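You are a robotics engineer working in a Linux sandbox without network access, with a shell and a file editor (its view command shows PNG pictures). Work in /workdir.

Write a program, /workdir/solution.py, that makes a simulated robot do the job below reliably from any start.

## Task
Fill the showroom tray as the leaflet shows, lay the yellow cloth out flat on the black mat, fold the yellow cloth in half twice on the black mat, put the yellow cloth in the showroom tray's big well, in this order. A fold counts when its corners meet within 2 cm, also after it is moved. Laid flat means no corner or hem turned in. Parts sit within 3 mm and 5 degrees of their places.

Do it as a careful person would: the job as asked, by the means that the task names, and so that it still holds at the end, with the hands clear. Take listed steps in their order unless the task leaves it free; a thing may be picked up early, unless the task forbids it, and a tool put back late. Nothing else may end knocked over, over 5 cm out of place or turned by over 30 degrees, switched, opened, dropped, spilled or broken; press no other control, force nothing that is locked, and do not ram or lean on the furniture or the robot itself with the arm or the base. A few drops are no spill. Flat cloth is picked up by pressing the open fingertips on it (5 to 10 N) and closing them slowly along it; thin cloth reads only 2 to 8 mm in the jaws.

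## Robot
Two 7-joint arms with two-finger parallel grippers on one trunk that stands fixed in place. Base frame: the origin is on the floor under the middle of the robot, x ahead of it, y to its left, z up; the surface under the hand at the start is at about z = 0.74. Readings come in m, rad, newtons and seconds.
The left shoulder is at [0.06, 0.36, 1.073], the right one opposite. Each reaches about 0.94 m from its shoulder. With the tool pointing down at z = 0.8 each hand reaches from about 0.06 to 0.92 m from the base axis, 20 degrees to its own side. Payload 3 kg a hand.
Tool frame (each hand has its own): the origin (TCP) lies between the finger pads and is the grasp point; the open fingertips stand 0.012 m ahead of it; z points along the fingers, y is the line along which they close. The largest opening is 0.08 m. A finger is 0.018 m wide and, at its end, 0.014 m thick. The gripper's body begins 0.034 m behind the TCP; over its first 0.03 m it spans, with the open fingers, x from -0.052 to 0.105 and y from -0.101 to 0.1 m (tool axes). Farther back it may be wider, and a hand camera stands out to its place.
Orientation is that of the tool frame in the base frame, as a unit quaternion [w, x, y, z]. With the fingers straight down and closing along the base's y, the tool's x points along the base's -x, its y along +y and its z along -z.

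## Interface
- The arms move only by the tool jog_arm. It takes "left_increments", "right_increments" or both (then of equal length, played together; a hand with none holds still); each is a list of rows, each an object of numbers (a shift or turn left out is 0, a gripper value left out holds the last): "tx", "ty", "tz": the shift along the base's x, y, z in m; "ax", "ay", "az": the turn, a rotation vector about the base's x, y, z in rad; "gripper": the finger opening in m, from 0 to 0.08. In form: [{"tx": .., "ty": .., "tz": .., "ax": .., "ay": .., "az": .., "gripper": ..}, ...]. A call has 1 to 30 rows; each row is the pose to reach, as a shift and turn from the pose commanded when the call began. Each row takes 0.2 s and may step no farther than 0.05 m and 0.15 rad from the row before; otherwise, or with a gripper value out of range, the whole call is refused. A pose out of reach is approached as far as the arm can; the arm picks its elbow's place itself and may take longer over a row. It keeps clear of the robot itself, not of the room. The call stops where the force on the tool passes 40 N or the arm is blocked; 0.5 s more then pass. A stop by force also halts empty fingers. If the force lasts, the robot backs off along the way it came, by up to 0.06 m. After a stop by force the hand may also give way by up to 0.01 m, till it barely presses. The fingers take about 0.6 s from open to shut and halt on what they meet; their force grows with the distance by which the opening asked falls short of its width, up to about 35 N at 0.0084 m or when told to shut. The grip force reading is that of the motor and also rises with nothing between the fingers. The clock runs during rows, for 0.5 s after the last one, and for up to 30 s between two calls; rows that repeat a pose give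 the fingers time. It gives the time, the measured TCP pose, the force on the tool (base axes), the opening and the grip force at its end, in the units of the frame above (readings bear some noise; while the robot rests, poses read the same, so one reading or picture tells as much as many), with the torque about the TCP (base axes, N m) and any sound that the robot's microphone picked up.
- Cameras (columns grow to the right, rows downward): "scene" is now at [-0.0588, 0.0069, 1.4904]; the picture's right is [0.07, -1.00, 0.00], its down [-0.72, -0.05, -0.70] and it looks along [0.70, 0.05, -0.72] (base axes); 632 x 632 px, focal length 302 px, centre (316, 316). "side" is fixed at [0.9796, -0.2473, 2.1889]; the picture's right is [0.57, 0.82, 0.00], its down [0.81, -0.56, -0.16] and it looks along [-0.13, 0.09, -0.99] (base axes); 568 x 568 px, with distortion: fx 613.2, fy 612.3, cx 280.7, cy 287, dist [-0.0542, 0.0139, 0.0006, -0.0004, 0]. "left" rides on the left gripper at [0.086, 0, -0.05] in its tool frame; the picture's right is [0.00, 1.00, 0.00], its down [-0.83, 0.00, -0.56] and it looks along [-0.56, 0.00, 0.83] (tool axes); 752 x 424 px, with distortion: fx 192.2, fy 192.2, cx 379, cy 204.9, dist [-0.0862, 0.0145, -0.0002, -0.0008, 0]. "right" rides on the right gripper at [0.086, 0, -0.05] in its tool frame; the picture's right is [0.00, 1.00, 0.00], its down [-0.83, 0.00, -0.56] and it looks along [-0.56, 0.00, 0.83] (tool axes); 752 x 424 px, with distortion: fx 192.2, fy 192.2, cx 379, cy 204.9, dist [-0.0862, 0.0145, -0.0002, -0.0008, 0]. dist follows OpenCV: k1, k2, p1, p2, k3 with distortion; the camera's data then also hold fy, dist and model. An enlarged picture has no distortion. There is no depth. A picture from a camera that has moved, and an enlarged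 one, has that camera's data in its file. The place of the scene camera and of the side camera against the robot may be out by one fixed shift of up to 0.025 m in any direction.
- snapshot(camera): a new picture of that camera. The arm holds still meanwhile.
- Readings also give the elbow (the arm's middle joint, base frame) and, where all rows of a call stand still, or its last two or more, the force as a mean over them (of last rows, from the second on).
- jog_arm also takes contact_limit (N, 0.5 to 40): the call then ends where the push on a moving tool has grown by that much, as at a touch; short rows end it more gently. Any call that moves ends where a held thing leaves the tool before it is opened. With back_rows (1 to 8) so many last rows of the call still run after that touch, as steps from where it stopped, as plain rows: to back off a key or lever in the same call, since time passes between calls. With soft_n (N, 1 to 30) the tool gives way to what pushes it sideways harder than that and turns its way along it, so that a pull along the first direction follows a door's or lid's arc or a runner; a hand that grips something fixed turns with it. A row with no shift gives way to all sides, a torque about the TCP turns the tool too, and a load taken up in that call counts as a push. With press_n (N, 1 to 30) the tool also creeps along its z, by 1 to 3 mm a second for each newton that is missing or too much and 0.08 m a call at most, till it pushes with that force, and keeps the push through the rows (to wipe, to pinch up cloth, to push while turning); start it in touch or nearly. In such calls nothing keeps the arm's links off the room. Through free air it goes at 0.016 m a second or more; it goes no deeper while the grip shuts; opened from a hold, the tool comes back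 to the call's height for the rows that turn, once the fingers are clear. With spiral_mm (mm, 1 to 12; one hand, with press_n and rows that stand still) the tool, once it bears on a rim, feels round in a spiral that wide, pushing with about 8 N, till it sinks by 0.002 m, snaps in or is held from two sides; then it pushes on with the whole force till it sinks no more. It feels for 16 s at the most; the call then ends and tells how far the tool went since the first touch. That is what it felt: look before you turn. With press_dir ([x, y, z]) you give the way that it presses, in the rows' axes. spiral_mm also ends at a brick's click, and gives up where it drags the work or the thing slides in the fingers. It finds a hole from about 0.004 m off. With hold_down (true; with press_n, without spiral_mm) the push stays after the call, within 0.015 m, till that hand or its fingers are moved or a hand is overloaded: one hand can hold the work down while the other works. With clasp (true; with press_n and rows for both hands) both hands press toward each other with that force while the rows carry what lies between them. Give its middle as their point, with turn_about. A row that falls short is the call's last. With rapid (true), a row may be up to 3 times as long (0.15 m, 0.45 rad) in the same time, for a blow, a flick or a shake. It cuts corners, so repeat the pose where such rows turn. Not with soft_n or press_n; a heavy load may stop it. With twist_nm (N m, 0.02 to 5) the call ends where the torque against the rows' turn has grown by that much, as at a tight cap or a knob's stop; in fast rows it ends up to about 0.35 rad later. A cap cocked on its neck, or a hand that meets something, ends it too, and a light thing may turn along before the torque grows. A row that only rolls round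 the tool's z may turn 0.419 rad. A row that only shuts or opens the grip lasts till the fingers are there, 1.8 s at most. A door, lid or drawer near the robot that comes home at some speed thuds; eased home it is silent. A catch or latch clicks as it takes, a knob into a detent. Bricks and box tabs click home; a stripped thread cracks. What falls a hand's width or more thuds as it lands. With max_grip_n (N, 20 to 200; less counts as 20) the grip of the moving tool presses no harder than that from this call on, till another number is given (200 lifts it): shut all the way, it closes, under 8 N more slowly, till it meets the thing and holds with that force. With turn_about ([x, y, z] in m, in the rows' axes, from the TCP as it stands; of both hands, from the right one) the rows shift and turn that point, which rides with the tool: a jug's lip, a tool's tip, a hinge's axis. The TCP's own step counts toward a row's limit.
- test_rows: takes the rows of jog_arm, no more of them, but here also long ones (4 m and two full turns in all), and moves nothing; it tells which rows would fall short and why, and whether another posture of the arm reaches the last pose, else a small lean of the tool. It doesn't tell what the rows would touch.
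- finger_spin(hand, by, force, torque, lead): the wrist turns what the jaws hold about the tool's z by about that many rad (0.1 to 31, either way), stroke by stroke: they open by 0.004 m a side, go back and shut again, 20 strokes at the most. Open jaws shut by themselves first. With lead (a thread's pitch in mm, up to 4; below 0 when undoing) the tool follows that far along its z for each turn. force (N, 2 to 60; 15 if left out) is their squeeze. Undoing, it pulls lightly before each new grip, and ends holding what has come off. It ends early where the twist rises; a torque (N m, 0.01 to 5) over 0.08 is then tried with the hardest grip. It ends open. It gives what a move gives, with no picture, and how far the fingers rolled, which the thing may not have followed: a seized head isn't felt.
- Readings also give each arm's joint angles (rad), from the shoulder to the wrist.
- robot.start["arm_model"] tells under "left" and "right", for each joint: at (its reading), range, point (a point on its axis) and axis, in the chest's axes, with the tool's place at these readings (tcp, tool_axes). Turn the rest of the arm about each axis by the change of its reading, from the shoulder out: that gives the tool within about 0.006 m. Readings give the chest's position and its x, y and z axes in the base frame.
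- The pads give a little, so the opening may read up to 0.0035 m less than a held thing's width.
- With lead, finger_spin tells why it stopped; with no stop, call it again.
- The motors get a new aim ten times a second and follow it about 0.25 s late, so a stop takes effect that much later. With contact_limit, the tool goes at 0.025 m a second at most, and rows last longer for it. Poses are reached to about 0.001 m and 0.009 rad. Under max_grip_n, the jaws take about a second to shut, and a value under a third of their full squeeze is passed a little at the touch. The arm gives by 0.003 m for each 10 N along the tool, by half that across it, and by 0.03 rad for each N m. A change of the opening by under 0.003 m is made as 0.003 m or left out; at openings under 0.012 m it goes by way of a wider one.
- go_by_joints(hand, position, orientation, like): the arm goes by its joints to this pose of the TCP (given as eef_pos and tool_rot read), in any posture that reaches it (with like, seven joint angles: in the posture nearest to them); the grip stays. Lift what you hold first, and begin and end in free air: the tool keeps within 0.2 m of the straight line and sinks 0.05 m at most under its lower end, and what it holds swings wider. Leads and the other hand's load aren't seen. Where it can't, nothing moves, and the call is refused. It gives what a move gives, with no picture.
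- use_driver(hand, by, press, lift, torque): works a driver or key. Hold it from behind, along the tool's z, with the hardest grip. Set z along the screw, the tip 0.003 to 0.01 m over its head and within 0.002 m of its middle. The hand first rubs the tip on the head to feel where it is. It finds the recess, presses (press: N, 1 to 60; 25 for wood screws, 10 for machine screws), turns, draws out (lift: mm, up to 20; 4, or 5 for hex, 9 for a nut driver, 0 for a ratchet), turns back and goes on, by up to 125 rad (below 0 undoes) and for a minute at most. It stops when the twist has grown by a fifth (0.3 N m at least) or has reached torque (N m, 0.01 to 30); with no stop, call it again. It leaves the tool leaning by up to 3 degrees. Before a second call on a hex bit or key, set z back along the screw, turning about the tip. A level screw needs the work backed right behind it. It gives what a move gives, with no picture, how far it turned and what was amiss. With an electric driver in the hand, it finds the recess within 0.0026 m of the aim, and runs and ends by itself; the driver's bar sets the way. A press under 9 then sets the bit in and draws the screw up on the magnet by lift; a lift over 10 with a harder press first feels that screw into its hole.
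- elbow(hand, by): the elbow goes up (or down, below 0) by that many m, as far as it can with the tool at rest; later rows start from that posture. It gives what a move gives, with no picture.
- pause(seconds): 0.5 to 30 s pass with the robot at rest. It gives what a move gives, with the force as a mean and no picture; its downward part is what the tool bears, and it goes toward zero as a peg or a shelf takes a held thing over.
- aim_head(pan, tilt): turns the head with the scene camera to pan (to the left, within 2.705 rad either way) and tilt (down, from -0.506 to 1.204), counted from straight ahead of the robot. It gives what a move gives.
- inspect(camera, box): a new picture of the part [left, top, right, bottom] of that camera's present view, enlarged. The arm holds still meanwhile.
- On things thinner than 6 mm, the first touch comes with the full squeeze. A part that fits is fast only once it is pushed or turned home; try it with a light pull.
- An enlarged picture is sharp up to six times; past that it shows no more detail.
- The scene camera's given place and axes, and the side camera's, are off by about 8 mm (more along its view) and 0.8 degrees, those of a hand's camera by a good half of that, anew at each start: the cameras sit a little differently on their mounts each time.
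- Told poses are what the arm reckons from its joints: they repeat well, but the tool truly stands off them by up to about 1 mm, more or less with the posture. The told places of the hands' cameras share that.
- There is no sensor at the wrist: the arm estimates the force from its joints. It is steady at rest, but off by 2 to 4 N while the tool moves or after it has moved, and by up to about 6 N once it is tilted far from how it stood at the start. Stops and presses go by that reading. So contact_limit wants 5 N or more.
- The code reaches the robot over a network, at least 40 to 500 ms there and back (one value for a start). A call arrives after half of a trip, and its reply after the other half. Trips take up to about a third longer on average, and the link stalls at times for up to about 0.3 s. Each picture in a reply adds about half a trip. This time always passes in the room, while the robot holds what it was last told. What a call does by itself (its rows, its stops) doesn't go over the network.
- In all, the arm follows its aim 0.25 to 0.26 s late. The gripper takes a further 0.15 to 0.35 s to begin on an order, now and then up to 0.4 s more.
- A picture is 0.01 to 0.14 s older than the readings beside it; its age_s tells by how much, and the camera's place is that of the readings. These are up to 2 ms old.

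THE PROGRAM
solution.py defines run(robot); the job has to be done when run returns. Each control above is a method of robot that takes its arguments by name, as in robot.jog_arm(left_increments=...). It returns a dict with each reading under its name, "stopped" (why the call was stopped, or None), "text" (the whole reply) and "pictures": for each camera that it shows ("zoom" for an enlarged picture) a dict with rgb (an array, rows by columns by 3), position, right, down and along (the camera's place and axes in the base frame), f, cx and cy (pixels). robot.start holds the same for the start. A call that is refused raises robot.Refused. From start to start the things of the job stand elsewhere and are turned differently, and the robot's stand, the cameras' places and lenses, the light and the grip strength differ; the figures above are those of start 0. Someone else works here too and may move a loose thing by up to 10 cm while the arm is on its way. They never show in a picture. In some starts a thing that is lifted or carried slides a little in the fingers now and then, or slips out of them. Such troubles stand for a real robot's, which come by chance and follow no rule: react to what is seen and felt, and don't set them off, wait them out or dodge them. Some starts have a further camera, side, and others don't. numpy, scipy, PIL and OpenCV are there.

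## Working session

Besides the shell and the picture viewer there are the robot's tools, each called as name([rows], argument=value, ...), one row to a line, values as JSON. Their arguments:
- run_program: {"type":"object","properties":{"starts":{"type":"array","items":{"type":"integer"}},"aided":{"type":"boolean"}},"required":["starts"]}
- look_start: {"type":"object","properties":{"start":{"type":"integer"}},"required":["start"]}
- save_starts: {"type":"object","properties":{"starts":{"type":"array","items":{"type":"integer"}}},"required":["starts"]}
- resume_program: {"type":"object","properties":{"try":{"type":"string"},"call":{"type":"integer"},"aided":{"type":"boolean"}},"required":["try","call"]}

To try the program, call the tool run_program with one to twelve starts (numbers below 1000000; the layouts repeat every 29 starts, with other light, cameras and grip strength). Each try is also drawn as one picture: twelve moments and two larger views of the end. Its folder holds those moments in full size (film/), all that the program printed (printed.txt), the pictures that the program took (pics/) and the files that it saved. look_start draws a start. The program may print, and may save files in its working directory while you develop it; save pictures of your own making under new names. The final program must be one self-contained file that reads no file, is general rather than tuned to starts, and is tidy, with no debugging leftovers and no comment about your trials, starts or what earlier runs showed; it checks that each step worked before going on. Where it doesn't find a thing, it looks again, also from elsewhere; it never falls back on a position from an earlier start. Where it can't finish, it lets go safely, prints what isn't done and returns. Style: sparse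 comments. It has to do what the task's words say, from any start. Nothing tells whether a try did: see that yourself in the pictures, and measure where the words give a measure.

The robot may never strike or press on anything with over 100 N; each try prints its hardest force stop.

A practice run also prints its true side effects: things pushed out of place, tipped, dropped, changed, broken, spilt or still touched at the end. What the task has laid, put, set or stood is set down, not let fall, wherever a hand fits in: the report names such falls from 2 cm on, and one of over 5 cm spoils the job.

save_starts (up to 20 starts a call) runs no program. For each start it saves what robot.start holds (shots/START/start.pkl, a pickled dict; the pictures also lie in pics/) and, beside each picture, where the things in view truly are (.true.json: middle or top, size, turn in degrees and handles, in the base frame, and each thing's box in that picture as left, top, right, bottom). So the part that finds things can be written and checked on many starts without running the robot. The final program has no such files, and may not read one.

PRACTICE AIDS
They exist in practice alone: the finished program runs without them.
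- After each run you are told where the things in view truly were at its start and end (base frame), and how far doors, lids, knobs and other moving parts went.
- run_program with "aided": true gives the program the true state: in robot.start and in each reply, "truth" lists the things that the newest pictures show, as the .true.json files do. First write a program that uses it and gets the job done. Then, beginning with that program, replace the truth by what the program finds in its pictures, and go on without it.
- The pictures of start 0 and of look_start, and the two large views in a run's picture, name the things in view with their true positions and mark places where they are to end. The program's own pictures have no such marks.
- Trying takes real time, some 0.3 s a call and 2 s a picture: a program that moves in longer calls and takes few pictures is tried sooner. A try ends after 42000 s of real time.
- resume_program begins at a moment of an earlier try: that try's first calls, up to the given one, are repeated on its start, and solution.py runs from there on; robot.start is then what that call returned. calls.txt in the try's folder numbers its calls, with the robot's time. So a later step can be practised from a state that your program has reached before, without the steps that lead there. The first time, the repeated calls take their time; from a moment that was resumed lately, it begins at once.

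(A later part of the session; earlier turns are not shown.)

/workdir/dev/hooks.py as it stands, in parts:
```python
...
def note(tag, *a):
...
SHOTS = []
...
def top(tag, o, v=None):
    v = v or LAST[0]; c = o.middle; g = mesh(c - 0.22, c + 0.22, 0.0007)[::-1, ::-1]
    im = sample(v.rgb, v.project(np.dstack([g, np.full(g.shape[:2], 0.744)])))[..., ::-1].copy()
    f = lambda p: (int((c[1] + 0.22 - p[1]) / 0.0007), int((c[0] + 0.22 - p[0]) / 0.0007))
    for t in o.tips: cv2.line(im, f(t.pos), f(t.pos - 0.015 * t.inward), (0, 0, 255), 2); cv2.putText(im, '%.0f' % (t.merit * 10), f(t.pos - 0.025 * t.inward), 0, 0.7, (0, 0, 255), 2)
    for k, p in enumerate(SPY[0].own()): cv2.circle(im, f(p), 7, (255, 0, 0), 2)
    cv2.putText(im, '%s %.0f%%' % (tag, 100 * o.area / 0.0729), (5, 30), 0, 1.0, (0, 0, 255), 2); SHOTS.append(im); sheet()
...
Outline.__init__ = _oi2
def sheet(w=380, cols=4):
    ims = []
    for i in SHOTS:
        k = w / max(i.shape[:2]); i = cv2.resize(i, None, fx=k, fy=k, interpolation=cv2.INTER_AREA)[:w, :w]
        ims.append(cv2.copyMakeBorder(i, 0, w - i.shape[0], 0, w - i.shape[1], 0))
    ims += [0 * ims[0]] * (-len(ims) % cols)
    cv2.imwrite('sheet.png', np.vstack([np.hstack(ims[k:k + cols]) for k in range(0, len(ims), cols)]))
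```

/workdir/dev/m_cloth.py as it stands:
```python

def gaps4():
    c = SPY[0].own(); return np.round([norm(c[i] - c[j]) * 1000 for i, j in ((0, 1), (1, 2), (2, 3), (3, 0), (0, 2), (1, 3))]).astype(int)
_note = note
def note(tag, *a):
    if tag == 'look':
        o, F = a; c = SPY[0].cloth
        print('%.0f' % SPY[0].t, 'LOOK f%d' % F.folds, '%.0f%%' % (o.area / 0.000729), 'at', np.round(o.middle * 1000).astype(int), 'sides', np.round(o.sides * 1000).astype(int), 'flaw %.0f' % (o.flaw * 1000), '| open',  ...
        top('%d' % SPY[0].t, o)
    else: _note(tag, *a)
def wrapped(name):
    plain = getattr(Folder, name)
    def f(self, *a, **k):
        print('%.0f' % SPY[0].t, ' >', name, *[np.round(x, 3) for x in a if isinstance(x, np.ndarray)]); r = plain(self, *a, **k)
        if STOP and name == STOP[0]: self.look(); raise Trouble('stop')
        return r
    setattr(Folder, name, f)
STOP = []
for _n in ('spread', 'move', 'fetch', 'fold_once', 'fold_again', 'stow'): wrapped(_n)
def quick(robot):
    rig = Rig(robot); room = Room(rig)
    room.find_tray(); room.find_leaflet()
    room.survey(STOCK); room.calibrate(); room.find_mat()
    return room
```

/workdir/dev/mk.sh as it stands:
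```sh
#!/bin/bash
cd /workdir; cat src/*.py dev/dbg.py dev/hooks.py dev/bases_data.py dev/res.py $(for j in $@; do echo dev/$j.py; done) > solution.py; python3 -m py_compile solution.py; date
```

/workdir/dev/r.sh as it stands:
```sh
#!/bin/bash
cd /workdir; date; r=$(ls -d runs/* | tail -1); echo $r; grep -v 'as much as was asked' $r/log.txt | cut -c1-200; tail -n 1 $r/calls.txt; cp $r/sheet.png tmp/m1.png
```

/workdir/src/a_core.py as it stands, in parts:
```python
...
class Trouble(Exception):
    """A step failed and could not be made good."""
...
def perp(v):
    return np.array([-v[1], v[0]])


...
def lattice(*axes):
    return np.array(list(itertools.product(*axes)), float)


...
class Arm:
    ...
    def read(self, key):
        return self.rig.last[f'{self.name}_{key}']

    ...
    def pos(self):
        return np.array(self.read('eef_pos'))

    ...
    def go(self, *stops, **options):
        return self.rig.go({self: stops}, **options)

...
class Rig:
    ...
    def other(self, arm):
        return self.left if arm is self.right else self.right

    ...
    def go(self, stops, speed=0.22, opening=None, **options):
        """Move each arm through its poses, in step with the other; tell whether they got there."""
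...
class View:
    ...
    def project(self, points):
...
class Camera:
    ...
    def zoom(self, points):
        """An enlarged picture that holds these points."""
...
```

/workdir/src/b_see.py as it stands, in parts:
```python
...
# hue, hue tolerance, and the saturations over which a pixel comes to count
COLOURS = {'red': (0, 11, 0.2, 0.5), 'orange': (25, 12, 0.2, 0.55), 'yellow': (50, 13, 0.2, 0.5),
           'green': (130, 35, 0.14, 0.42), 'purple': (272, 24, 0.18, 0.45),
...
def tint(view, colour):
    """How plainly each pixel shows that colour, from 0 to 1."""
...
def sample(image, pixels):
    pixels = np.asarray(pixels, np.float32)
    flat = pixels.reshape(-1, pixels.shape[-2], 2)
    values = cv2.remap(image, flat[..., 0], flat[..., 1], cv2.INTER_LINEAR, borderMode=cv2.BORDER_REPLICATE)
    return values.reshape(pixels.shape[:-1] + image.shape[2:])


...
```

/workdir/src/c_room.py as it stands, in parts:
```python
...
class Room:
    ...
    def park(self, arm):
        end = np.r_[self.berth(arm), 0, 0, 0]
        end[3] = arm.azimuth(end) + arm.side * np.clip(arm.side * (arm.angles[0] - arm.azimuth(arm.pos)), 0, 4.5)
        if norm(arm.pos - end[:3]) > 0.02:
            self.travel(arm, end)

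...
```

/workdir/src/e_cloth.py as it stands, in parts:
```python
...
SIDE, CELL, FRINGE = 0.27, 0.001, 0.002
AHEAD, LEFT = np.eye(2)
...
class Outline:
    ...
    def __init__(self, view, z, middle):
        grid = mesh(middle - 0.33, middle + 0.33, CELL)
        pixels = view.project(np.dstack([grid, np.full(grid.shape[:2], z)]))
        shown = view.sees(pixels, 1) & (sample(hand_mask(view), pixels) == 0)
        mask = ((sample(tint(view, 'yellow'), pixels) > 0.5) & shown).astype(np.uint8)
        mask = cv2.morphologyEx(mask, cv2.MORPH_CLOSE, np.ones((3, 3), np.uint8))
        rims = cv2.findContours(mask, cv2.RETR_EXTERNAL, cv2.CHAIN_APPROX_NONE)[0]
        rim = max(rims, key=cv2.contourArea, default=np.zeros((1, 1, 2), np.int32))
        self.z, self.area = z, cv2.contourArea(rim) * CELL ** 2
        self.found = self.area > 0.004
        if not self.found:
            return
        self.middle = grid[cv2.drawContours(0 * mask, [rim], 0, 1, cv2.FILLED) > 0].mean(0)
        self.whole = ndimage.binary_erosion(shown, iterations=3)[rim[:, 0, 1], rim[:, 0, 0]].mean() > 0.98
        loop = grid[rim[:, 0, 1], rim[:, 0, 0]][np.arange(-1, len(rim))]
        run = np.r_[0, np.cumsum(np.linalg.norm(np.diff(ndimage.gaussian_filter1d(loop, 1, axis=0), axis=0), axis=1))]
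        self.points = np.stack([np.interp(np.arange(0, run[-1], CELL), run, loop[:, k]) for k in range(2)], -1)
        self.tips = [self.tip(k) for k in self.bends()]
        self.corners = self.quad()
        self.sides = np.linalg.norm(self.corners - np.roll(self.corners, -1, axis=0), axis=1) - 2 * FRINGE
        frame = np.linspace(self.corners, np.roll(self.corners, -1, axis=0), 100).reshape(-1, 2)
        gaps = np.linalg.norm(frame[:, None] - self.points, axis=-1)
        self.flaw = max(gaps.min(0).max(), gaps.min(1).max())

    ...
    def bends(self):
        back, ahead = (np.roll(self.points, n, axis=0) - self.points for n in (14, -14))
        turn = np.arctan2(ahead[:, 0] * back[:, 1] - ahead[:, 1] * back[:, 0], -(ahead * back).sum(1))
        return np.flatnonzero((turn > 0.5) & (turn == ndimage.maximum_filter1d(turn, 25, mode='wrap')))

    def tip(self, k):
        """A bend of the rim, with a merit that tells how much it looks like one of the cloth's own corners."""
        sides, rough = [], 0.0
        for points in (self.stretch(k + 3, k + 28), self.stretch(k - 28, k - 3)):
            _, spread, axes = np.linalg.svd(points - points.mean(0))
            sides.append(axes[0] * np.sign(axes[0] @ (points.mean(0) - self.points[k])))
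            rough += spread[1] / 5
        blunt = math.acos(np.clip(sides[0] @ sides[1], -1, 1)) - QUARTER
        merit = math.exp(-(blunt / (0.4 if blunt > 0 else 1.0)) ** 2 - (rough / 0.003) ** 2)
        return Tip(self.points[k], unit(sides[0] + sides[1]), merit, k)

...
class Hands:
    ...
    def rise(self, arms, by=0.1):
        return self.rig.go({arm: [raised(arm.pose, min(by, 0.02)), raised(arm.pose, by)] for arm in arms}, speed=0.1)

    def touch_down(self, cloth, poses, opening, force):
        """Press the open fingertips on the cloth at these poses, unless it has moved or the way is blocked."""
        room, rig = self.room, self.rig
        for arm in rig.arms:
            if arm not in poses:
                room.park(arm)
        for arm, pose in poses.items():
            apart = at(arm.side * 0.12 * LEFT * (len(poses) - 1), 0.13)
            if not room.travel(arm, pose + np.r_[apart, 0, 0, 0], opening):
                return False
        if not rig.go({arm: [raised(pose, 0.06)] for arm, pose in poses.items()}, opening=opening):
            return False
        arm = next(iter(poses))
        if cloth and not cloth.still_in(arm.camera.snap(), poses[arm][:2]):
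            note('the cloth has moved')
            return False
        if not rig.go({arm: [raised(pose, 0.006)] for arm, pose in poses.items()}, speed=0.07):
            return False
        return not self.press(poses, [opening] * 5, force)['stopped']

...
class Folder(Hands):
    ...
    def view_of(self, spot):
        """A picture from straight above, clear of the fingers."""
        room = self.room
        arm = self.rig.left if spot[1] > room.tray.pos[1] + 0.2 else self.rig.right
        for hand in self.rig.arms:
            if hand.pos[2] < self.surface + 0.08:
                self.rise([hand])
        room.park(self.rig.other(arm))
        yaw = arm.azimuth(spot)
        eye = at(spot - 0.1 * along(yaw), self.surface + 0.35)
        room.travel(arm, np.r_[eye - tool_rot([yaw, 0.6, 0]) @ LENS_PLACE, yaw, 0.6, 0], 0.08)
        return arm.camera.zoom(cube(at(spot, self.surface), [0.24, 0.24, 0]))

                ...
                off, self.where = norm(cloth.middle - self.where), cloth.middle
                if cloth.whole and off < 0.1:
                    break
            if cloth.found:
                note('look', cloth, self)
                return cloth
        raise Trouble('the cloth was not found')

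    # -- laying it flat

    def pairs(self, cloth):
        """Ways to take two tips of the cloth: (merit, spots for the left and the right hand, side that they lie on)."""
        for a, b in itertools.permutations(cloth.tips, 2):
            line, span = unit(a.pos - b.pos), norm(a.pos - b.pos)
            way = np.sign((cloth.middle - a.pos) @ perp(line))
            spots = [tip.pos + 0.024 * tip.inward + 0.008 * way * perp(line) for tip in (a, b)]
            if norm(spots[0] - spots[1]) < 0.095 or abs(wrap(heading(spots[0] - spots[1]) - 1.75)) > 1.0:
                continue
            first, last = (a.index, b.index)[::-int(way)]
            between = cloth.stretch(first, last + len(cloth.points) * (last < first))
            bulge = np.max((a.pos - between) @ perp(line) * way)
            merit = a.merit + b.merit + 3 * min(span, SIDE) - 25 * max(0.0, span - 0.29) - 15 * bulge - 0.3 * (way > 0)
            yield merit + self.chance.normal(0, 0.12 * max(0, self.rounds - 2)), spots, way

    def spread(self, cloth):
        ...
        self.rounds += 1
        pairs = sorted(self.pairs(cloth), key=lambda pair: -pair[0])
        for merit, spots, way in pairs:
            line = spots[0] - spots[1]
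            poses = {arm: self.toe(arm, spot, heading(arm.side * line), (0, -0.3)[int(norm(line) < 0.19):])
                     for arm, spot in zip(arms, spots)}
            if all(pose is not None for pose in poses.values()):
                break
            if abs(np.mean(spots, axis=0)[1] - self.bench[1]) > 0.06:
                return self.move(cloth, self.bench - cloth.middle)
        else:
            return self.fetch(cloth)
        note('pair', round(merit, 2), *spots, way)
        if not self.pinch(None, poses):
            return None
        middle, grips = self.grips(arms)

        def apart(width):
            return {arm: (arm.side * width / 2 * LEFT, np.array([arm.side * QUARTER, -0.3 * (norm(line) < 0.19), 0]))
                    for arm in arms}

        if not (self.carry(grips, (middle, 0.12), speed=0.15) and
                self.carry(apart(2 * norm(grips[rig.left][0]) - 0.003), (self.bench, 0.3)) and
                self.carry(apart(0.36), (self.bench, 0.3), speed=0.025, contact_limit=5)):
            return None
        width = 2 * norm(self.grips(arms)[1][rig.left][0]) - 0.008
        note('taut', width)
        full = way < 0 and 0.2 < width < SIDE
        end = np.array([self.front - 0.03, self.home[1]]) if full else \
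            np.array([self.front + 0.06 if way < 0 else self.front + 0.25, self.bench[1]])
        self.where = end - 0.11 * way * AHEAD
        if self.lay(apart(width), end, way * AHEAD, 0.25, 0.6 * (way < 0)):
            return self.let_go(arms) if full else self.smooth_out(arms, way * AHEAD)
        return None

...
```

View /workdir/tmp/m1.png

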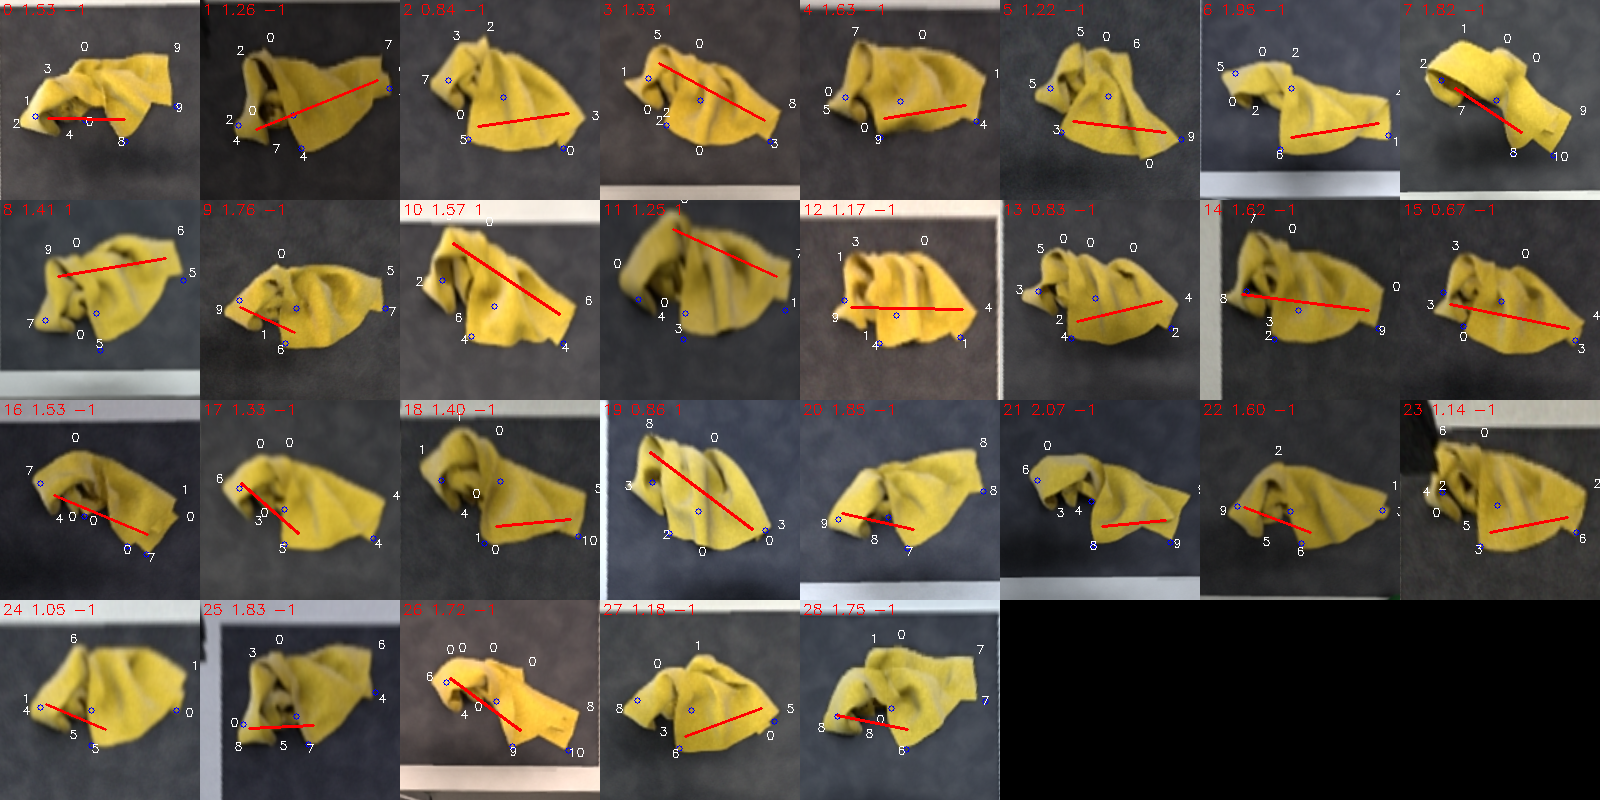

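```bash
cd /workdir && python3 - <<'E'
import re
p='src/e_cloth.py'; s=open(p).read()
s=s.replace("bulge = np.max((a.pos - between) @ perp(line) * way)","bulge = np.abs((a.pos - between) @ perp(line)).max()")
s=s.replace("self.tips = [self.tip(k) for k in self.bends()]","self.tips = [self.tip(view, k) for k in self.bends()]")
s=s.replace("def tip(self, k):","def tip(self, view, k):")
s=s.replace("""        merit = math.exp(-(blunt / (0.4 if blunt > 0 else 1.0)) ** 2 - (rough / 0.003) ** 2)
""","""        patch = self.points[k] + lattice(*[np.linspace(0.006, 0.036, 11)] * 2) @ np.array(sides)
        light = sample(cv2.blur(view.rgb[..., 0], (3, 3)), view.project(np.c_[patch, np.full(len(patch), self.z)]))
        shade = light.std() / max(light.mean(), 1)
        merit = math.exp(-(blunt / (0.5 if blunt > 0 else 1.0)) ** 2 - (rough / 0.004) ** 2 - (shade / 0.12) ** 2)
""")
open(p,'w').write(s)
E
dev/mk.sh m_cloth k1; python3 dev/pairs.py
```

```text
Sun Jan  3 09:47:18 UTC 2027
```

View /workdir/tmp/m1.png

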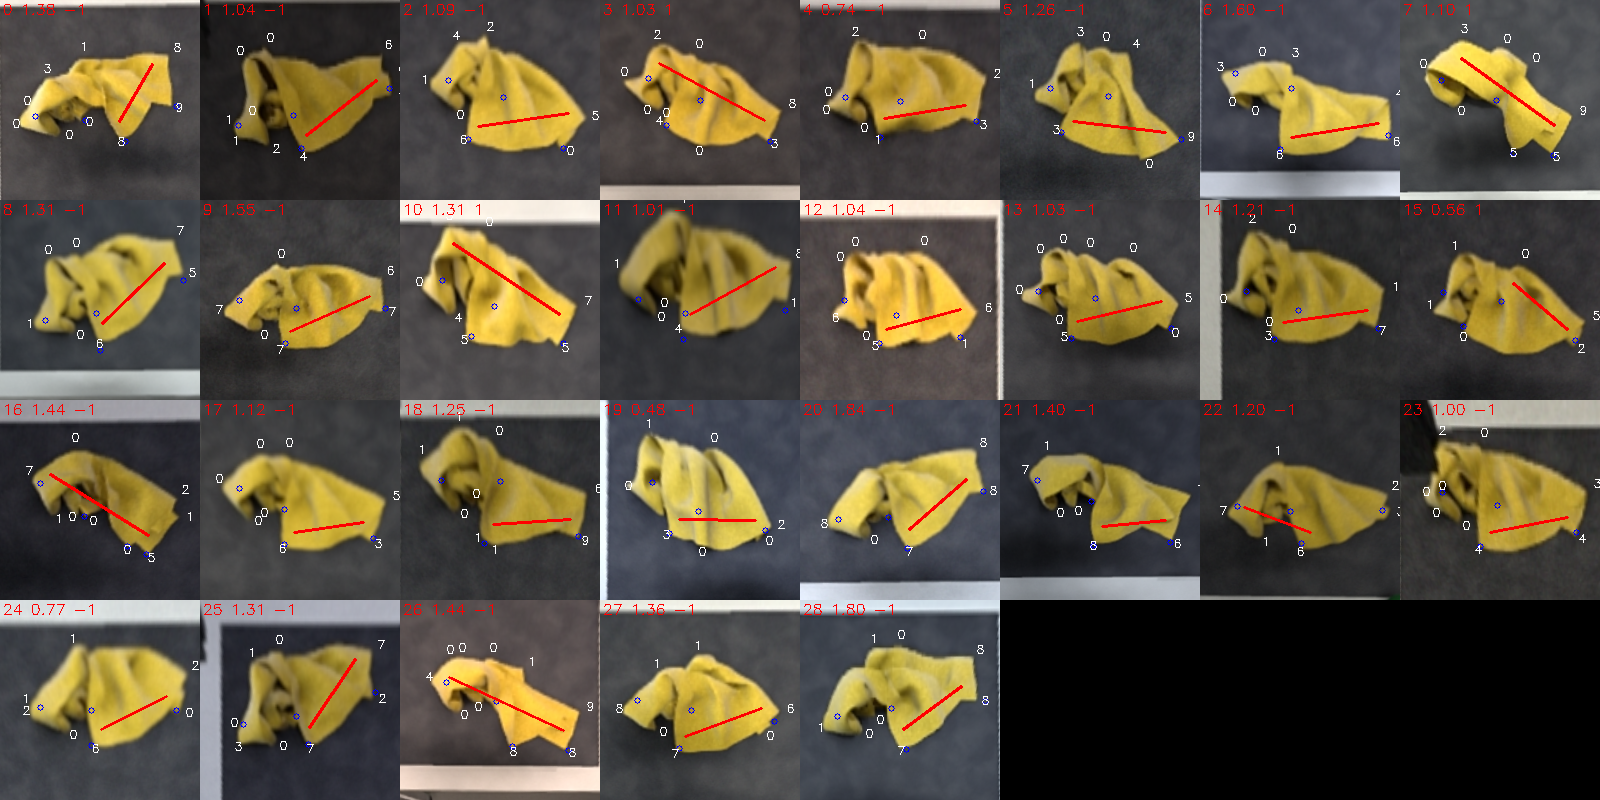

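resume_program(try="018_start75", call=275, aided=true)

```text
start 75: the program ran to its end; ended at 706 s after 50 calls; force stops 0; side effects: none; picture: runs/043_start75/film.png
truly, at the start (base frame, m): small cleaner bottle middle [0.906, -0.16, 0.78], turned 15.0 degrees; round watch charger middle [0.638, -0.015, 0.746], turned 114.0 degrees; green watch head middle [0.669, -0.243, 0.745], turned -82.0 degrees; green strap pack middle [0.615, -0.084, 0.772], turned -110.0 degrees; round watch charger middle [0.79, -0.057, 0.746], turned -72.0 degrees; purple watch head middle [0.83, -0.139, 0.745], turned -172.0 degrees; purple strap pack middle [0.732, -0.094, 0.772], turned -59.0 degrees; round watch charger middle [0.678, -0.112, 0.746], turned 176.0 degrees; orange watch head middle [0.752, -0.18, 0.745], turned 63.0 degrees; orange strap pack middle [0.901, -0.097, 0.772], turned 146.0 degrees; round watch charger middle [0.559, -0.076, 0.746], turned 95.0 degrees; red watch head middle [0.679, -0.18, 0.745], turned -171.0 degrees; red strap pack middle [0.826, -0.207, 0.772], turned -38.0 degrees; yellow cloth middle [0.728, 0.203, 0.759], its own corners [[0.746, 0.3, 0.743], [0.713, 0.228, 0.743], [0.667, 0.086, 0.743], [0.656, 0.227, 0.747]], 27% lying open; black mat top [0.73, 0.19, 0.742], turned -90.0 degrees; showroom tray's big well top [0.638, -0.385, 0.748], turned -90.0 degrees
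truly, at the end (base frame, m): small cleaner bottle middle [0.848, -0.526, 0.788], turned 0.0 degrees; round watch charger middle [0.848, -0.324, 0.754], turned 158.0 degrees; green watch head middle [0.77, -0.332, 0.753], turned -90.0 degrees; green strap pack middle [0.574, -0.52, 0.78], turned -91.0 degrees; round watch charger middle [0.848, -0.425, 0.754], turned -101.0 degrees; purple watch head middle [0.769, -0.395, 0.753], turned -90.0 degrees; purple strap pack middle [0.618, -0.521, 0.78], turned -90.0 degrees; round watch charger middle [0.848, -0.474, 0.754], turned -48.0 degrees; orange watch head middle [0.77, -0.457, 0.753], turned -90.0 degrees; orange strap pack middle [0.662, -0.521, 0.78], turned 90.0 degrees; round watch charger middle [0.848, -0.375, 0.754], turned 94.0 degrees; red watch head middle [0.77, -0.518, 0.753], turned -90.0 degrees; red strap pack middle [0.706, -0.521, 0.78], turned -90.0 degrees; yellow cloth middle [0.55, 0.167, 0.719], its own corners [[0.501, 0.245, 0.586], [0.604, 0.267, 0.743], [0.705, 0.099, 0.746], [0.485, 0.021, 0.685]], 48% lying open; black mat top [0.73, 0.19, 0.742], turned -90.0 degrees; showroom tray's big well top [0.638, -0.385, 0.748], turned -90.0 degrees
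Trouble('the cloth would not come right')
```

```bash
cd /workdir && dev/r.sh
```

```text
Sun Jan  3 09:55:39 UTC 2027
runs/043_start75
612 LOOK f0 30% at [720 185] sides [103 235 116 230] flaw 52 | open 0.27 gaps [ 79 149 141 116 228  57] top 0.807
612  > spread
612  > move [-0.04  -0.165]
638 LOOK f0 30% at [704  55] sides [131 295  83 247] flaw 47 | open 0.3 gaps [ 66 240  71 232 291 175] top 0.786
638  > spread
638   pair 1.88 [0.7634 0.1789] [0.6419 0.0341] -1.0
664   pinched 0.0036 0.0018
670   taut 0.20136870223641157
684 LOOK f0 47% at [572 160] sides [206 254 126 247] flaw 73 | open 0.48 gaps [189 196 241 245 298 279] top 0.76
684  > move [0.16 0.  ]
684   no slide left
684  > fetch
684 LOOK f0 49% at [575 158] sides [207 264 127 244] flaw 74 | open 0.48 gaps [189 196 241 245 298 279] top 0.76
684  > move [0.157 0.   ]
684   no slide left
684  > fetch
684 LOOK f0 49% at [575 158] sides [208 259 124 248] flaw 70 | open 0.48 gaps [189 196 241 245 298 279] top 0.76
684  > move [0.157 0.   ]
684   no slide left
684  > fetch
684 LOOK f0 49% at [575 158] sides [207 262 126 246] flaw 75 | open 0.48 gaps [189 196 241 245 298 279] top 0.76
684  > move [0.157 0.   ]
684   no slide left
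684  > fetch
684 LOOK f0 49% at [575 158] sides [206 259 127 246] flaw 72 | open 0.48 gaps [189 196 241 245 298 279] top 0.76
684  > move [0.158 0.   ]
684   no slide left
684  > fetch
684 LOOK f0 49% at [575 158] sides [207 266 128 243] flaw 74 | open 0.48 gaps [189 196 241 245 298 279] top 0.76
684  > move [0.157 0.   ]
684   no slide left
684  > fetch
684 LOOK f0 49% at [575 158] sides [207 259 126 245] flaw 71 | open 0.48 gaps [189 196 241 245 298 279] top 0.76
684  > move [0.157 0.   ]
684   no slide left
684  > fetch
684 LOOK f0 49% at [575 158] sides [208 261 125 246] flaw 72 | open 0.48 gaps [189 196 241 245 298 279] top 0.76
684  > move [0.157 0.   ]
684   no slide left
684  > fetch
684 LOOK f0 48% at [574 159] sides [206 254 125 248] flaw 71 | open 0.48 gaps [189 196 241 245 298 279] top 0.76
684  > move [0.158 0.   ]
684   no slide left
684  > fetch
684 LOOK f0 49% at [575 158] sides [208 261 125 246] flaw 71 | open 0.48 gaps [189 196 241 245 298 279] top 0.76
684  > move [0.157 0.   ]
684   no slide left
684  > fetch
684 LOOK f0 49% at [575 158] sides [208 259 124 247] flaw 69 | open 0.48 gaps [189 196 241 245 298 279] top 0.76
684  > move [0.157 0.   ]
684   no slide left
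684  > fetch
684 LOOK f0 49% at [575 158] sides [208 262 125 246] flaw 72 | open 0.48 gaps [189 196 241 245 298 279] top 0.76
684  > move [0.157 0.   ]
684   no slide left
684  > fetch
684 LOOK f0 49% at [575 158] sides [207 262 125 246] flaw 73 | open 0.48 gaps [189 196 241 245 298 279] top 0.76
684  > move [0.157 0.   ]
684   no slide left
684  > fetch
684 LOOK f0 49% at [575 158] sides [207 264 126 245] flaw 74 | open 0.48 gaps [189 196 241 245 298 279] top 0.76
684  > move [0.157 0.   ]
684   no slide left
684  > fetch
684 LOOK f0 49% at [575 158] sides [207 264 126 245] flaw 73 | open 0.48 gaps [189 196 241 245 298 279] top 0.76
684  > move [0.157 0.   ]
684   no slide left
684  > fetch
684 LOOK f0 47% at [573 159] sides [207 253 125 248] flaw 71 | open 0.48 gaps [189 196 241 245 298 279] top 0.76
684  > move [0.158 0.   ]
684   no slide left
684  > fetch
684 LOOK f0 49% at [575 158] sides [207 264 127 244] flaw 73 | open 0.48 gaps [189 196 241 245 298 279] top 0.76
684  > move [0.158 0.   ]
684   no slide left
684  > fetch
684 LOOK f0 49% at [575 158] sides [208 263 125 246] flaw 73 | open 0.48 gaps [189 196 241 245 298 279] top 0.76
684  > move [0.157 0.   ]
684   no slide left
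684  > fetch
684 LOOK f0 48% at [573 159] sides [207 257 125 247] flaw 74 | open 0.48 gaps [189 196 241 245 298 279] top 0.76
684  > move [0.159 0.   ]
684   no slide left
684  > fetch
684 LOOK f0 48% at [574 159] sides [206 257 126 246] flaw 72 | open 0.48 gaps [189 196 241 245 298 279] top 0.76
684  > move [0.158 0.   ]
684   no slide left
684  > fetch
684 LOOK f0 49% at [575 158] sides [209 261 123 248] flaw 71 | open 0.48 gaps [189 196 241 245 298 279] top 0.76
684  > move [0.157 0.   ]
684   no slide left
684  > fetch
684 LOOK f0 49% at [575 158] sides [209 261 123 248] flaw 71 | open 0.48 gaps [189 196 241 245 298 279] top 0.76
684  > move [0.157 0.   ]
684   no slide left
684  > fetch
Traceback (most recent call last):
  File "solution.py", line 2063, in guarded
    end = job(robot)
  File "solution.py", line 2139, in job
    room = resumed(robot, 75); F = Folder(room); F.finish(); print('front', F.front); return 'done'
                                                 ~~~~~~~~^^
  File "solution.py", line 1974, in finish
    raise Trouble('the cloth would not come right')
<run_path>.Trouble: the cloth would not come right
325 705.4 s inspect
```

View /workdir/tmp/m1.png

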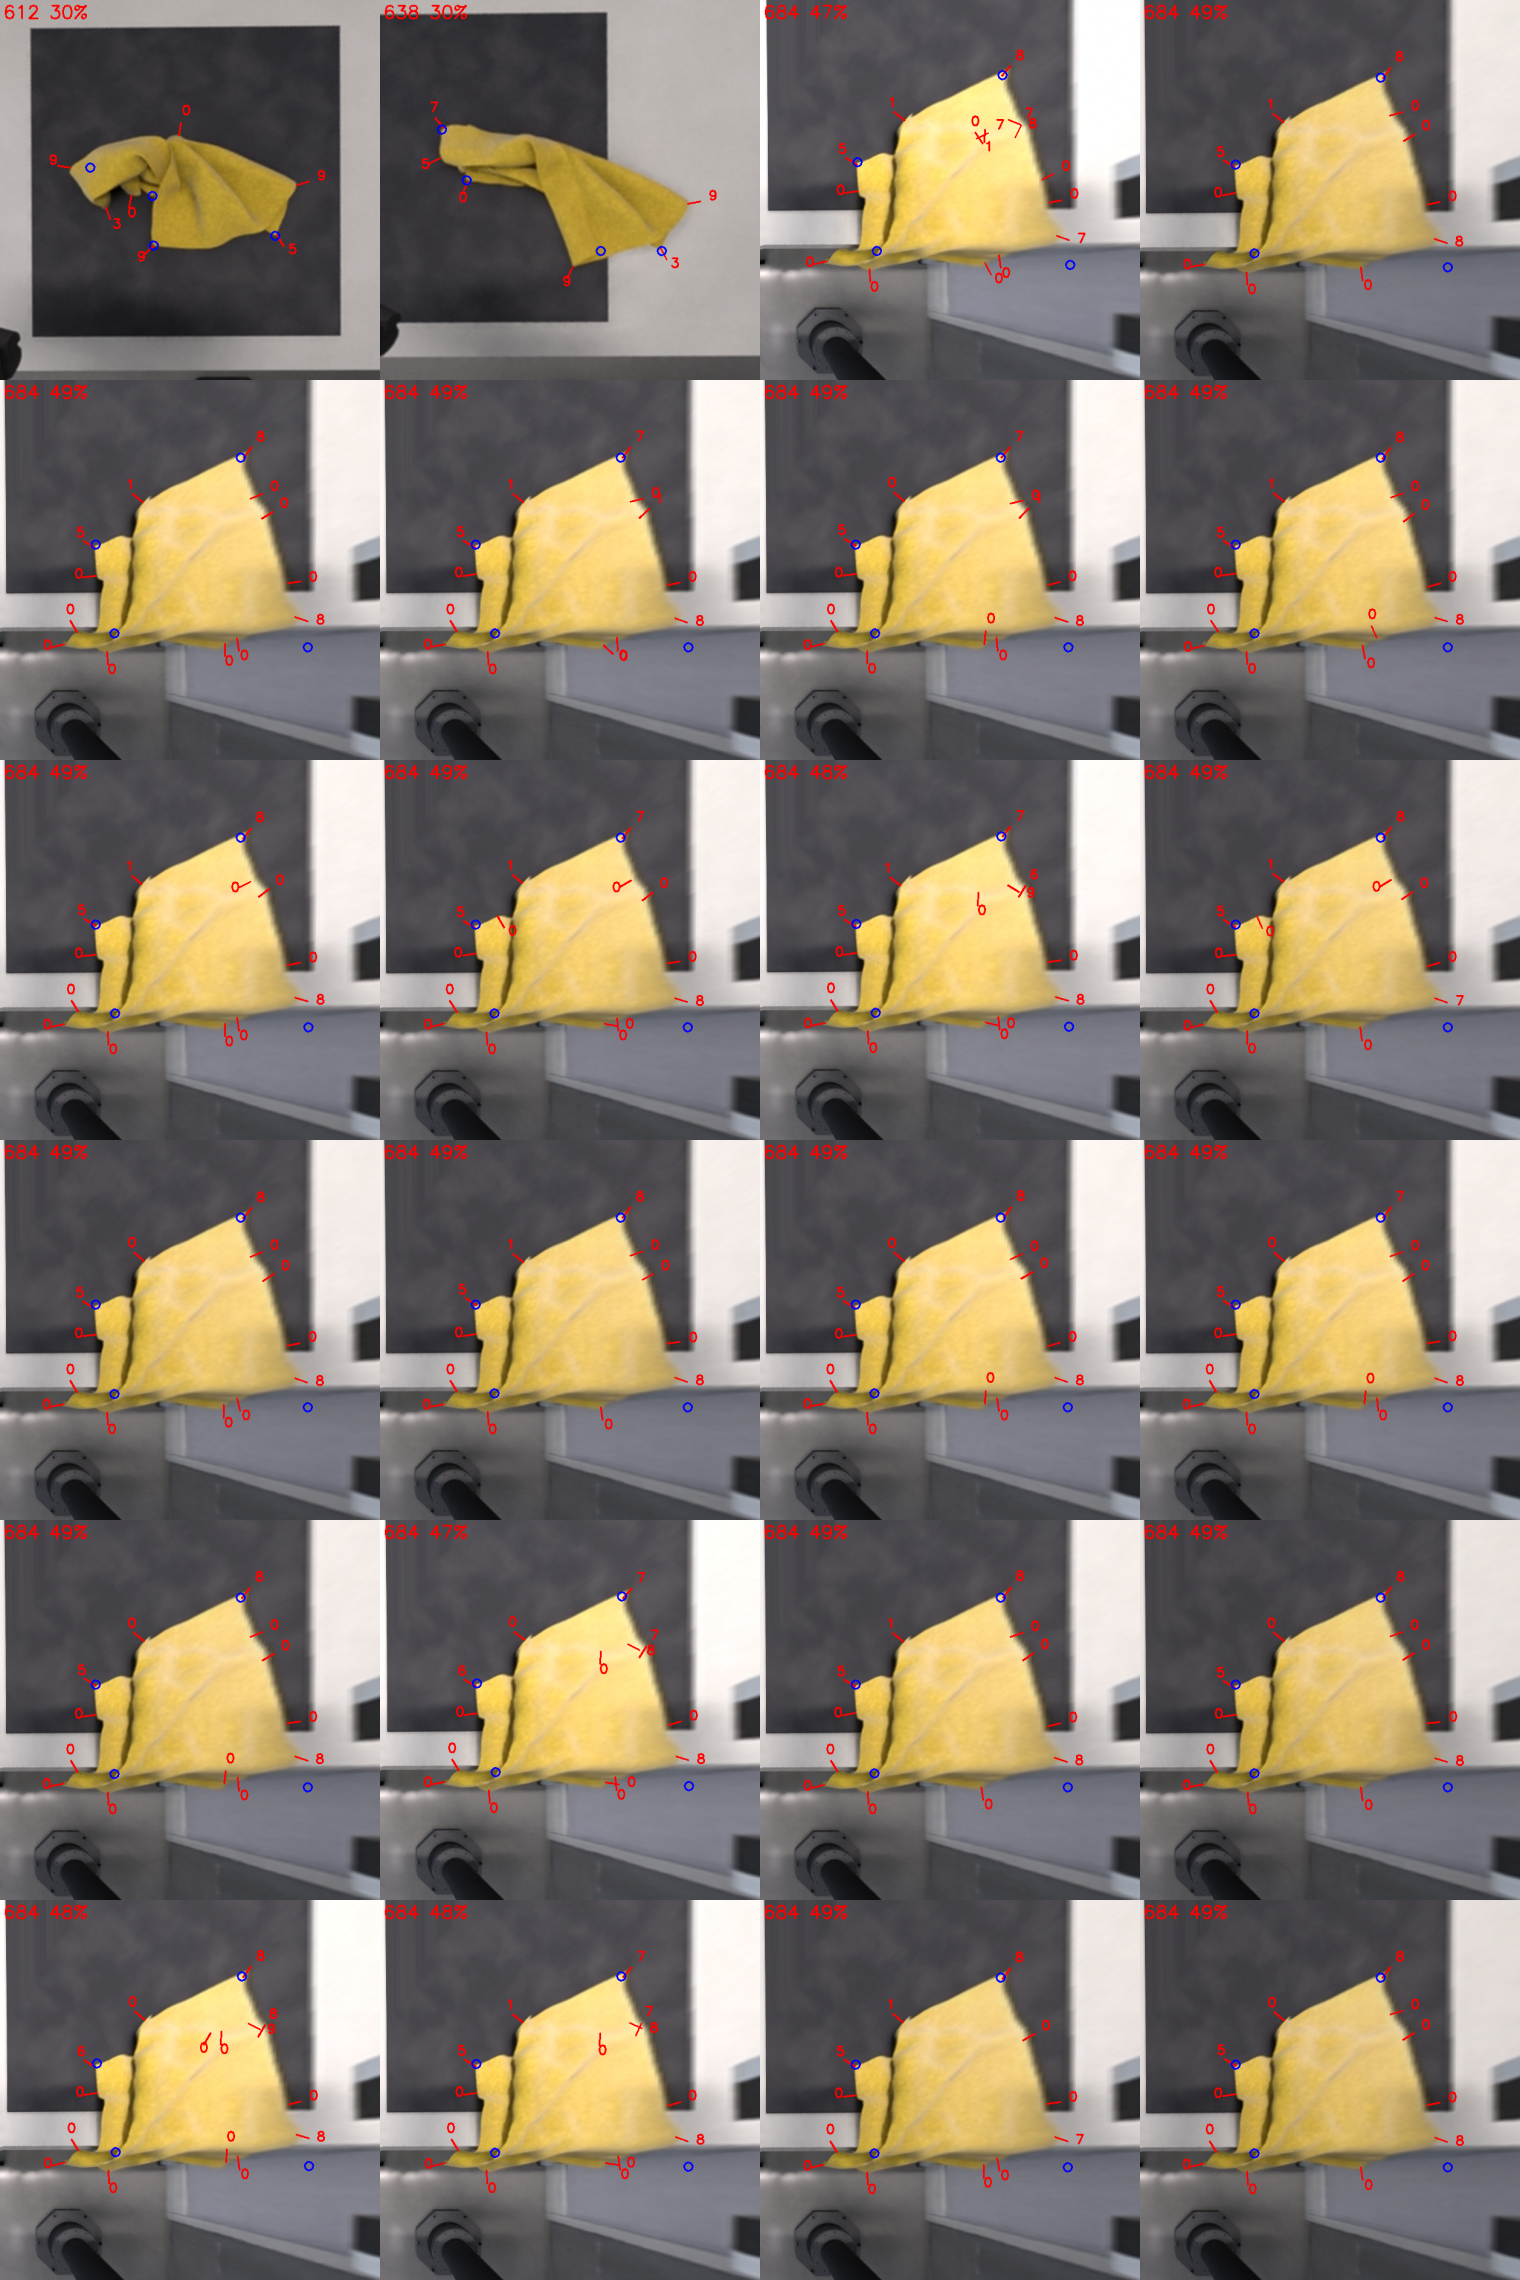

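```bash
cd /workdir && grep -n "'yellow'" src/[a-d]*.py; python3 - <<'E'
p='src/b_see.py'; s=open(p).read()
s=s.replace("'yellow': (50, 13, 0.2, 0.5)","'yellow': (51, 15, 0.14, 0.42)")
open(p,'w').write(s)
p='src/e_cloth.py'; s=open(p).read()
s=s.replace("""        room = self.room
        arm = self.rig.left if spot[1] > room.tray.pos[1] + 0.2 else self.rig.right
        for hand in self.rig.arms:
            if hand.pos[2] < self.surface + 0.08:
                self.rise([hand])
        room.park(self.rig.other(arm))
""","""        room, rig = self.room, self.rig
        arm = rig.left if spot[1] > room.tray.pos[1] + 0.2 else rig.right
        self.withdraw()
        room.park(rig.other(arm))
""")
s=s.replace("""    def touch_down(""","""    def withdraw(self):
        \"\"\"Bring both hands up and well apart.\"\"\"
        rig = self.rig
        low = [arm for arm in rig.arms if arm.pos[2] < self.surface + 0.1]
        if low:
            self.rise(low)
        if rig.left.pos[1] - rig.right.pos[1] < 0.3:
            rig.go({arm: [arm.pose + [0, arm.side * 0.14, 0.03, 0, 0, 0]] for arm in rig.arms})

    def touch_down(""")
s=s.replace("""        room, rig = self.room, self.rig
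        for arm in rig.arms:
            if arm not in poses:""","""        room, rig = self.room, self.rig
        self.withdraw()
        for arm in rig.arms:
            if arm not in poses:""")
s=s.replace("- 15 * bulge","- 22 * bulge")
s=s.replace("""        note('taut', width)
        full = way < 0 and 0.2 < width < SIDE
""","""        length, area = self.hanging(self.bench, 0.3)
        note('taut', width, length, area / SIDE ** 2)
        full = way < 0 and 0.2 < width < SIDE and area > 0.75 * SIDE ** 2
""")
s=s.replace("way * AHEAD, 0.25, 0.6","way * AHEAD, np.clip(length, 0.15, 0.26), 0.6")
s=s.replace("""    # -- laying it flat
""","""    def hanging(self, middle, rise):
        \"\"\"The length and the area of the cloth as it hangs from the hands, seen from the head.\"\"\"
        points = lattice([middle[0]], middle[1] + np.arange(-0.2, 0.2, 0.004), self.surface + np.arange(rise, 0, -0.004))
        view = self.rig.head.zoom(points)
        mask = sample(tint(view, 'yellow'), view.project(points)).reshape(100, -1) > 0.5
        note('hanging', view)
        return 0.004 * np.sum(mask.sum(0) > 10), 0.004 ** 2 * mask.sum()

    # -- laying it flat
""")
s=s.replace("""            if abs(np.mean(spots""","""            note('out of reach', round(merit, 2), *spots)
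            if abs(np.mean(spots""")
open(p,'w').write(s)
p='dev/m_cloth.py'; s=open(p).read()
s=s.replace("""        top('%d' % SPY[0].t, o)
""","""        top('%d' % SPY[0].t, o); STUCK.append(SPY[0].t)
        if len(STUCK) > 3 and STUCK[-1] == STUCK[-3]: raise Trouble('stuck')
    elif tag == 'hanging':
        SHOTS.append(a[0].rgb[..., ::-1].copy()); sheet()
""").replace("STOP = []","STOP = []; STUCK = []")
open(p,'w').write(s)
p='dev/hooks.py'; s=open(p).read()
s=s.replace("def sheet(w=380, cols=4):","def sheet(w=250, cols=6):")
open(p,'w').write(s)
E
dev/mk.sh m_cloth k1
```

```text
src/b_see.py:6:COLOURS = {'red': (0, 11, 0.2, 0.5), 'orange': (25, 12, 0.2, 0.55), 'yellow': (50, 13, 0.2, 0.5),
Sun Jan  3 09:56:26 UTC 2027
```

resume_program(try="018_start75", call=275, aided=true)

```text
start 75: the program ran to its end; ended at 1806 s after 461 calls; force stops 0; side effects: none; picture: runs/044_start75/film.png
truly, at the start (base frame, m): small cleaner bottle middle [0.906, -0.16, 0.78], turned 15.0 degrees; round watch charger middle [0.638, -0.015, 0.746], turned 114.0 degrees; green watch head middle [0.669, -0.243, 0.745], turned -82.0 degrees; green strap pack middle [0.615, -0.084, 0.772], turned -110.0 degrees; round watch charger middle [0.79, -0.057, 0.746], turned -72.0 degrees; purple watch head middle [0.83, -0.139, 0.745], turned -172.0 degrees; purple strap pack middle [0.732, -0.094, 0.772], turned -59.0 degrees; round watch charger middle [0.678, -0.112, 0.746], turned 176.0 degrees; orange watch head middle [0.752, -0.18, 0.745], turned 63.0 degrees; orange strap pack middle [0.901, -0.097, 0.772], turned 146.0 degrees; round watch charger middle [0.559, -0.076, 0.746], turned 95.0 degrees; red watch head middle [0.679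, -0.18, 0.745], turned -171.0 degrees; red strap pack middle [0.826, -0.207, 0.772], turned -38.0 degrees; yellow cloth middle [0.728, 0.203, 0.759], its own corners [[0.746, 0.3, 0.743], [0.713, 0.228, 0.743], [0.667, 0.086, 0.743], [0.656, 0.227, 0.747]], 27% lying open; black mat top [0.73, 0.19, 0.742], turned -90.0 degrees; showroom tray's big well top [0.638, -0.385, 0.748], turned -90.0 degrees
truly, at the end (base frame, m): small cleaner bottle middle [0.848, -0.526, 0.788], turned 0.0 degrees; round watch charger middle [0.848, -0.324, 0.754], turned 158.0 degrees; green watch head middle [0.77, -0.332, 0.753], turned -90.0 degrees; green strap pack middle [0.574, -0.52, 0.78], turned -91.0 degrees; round watch charger middle [0.848, -0.425, 0.754], turned -101.0 degrees; purple watch head middle [0.769, -0.395, 0.753], turned -90.0 degrees; purple strap pack middle [0.618, -0.521, 0.78], turned -90.0 degrees; round watch charger middle [0.848, -0.474, 0.754], turned -48.0 degrees; orange watch head middle [0.77, -0.457, 0.753], turned -90.0 degrees; orange strap pack middle [0.662, -0.521, 0.78], turned 90.0 degrees; round watch charger middle [0.848, -0.375, 0.754], turned 94.0 degrees; red watch head middle [0.77, -0.518, 0.753], turned -90.0 degrees; red strap pack middle [0.706, -0.521, 0.78], turned -90.0 degrees; yellow cloth middle [0.68, 0.031, 0.743], its own corners [[0.802, 0.172, 0.743], [0.818, -0.097, 0.741], [0.549, -0.11, 0.741], [0.54, 0.163, 0.741]], 98% lying open; black mat top [0.73, 0.19, 0.742], turned -90.0 degrees; showroom tray's big well top [0.638, -0.385, 0.748], turned -90.0 degrees
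Trouble('the cloth would not come right')
```

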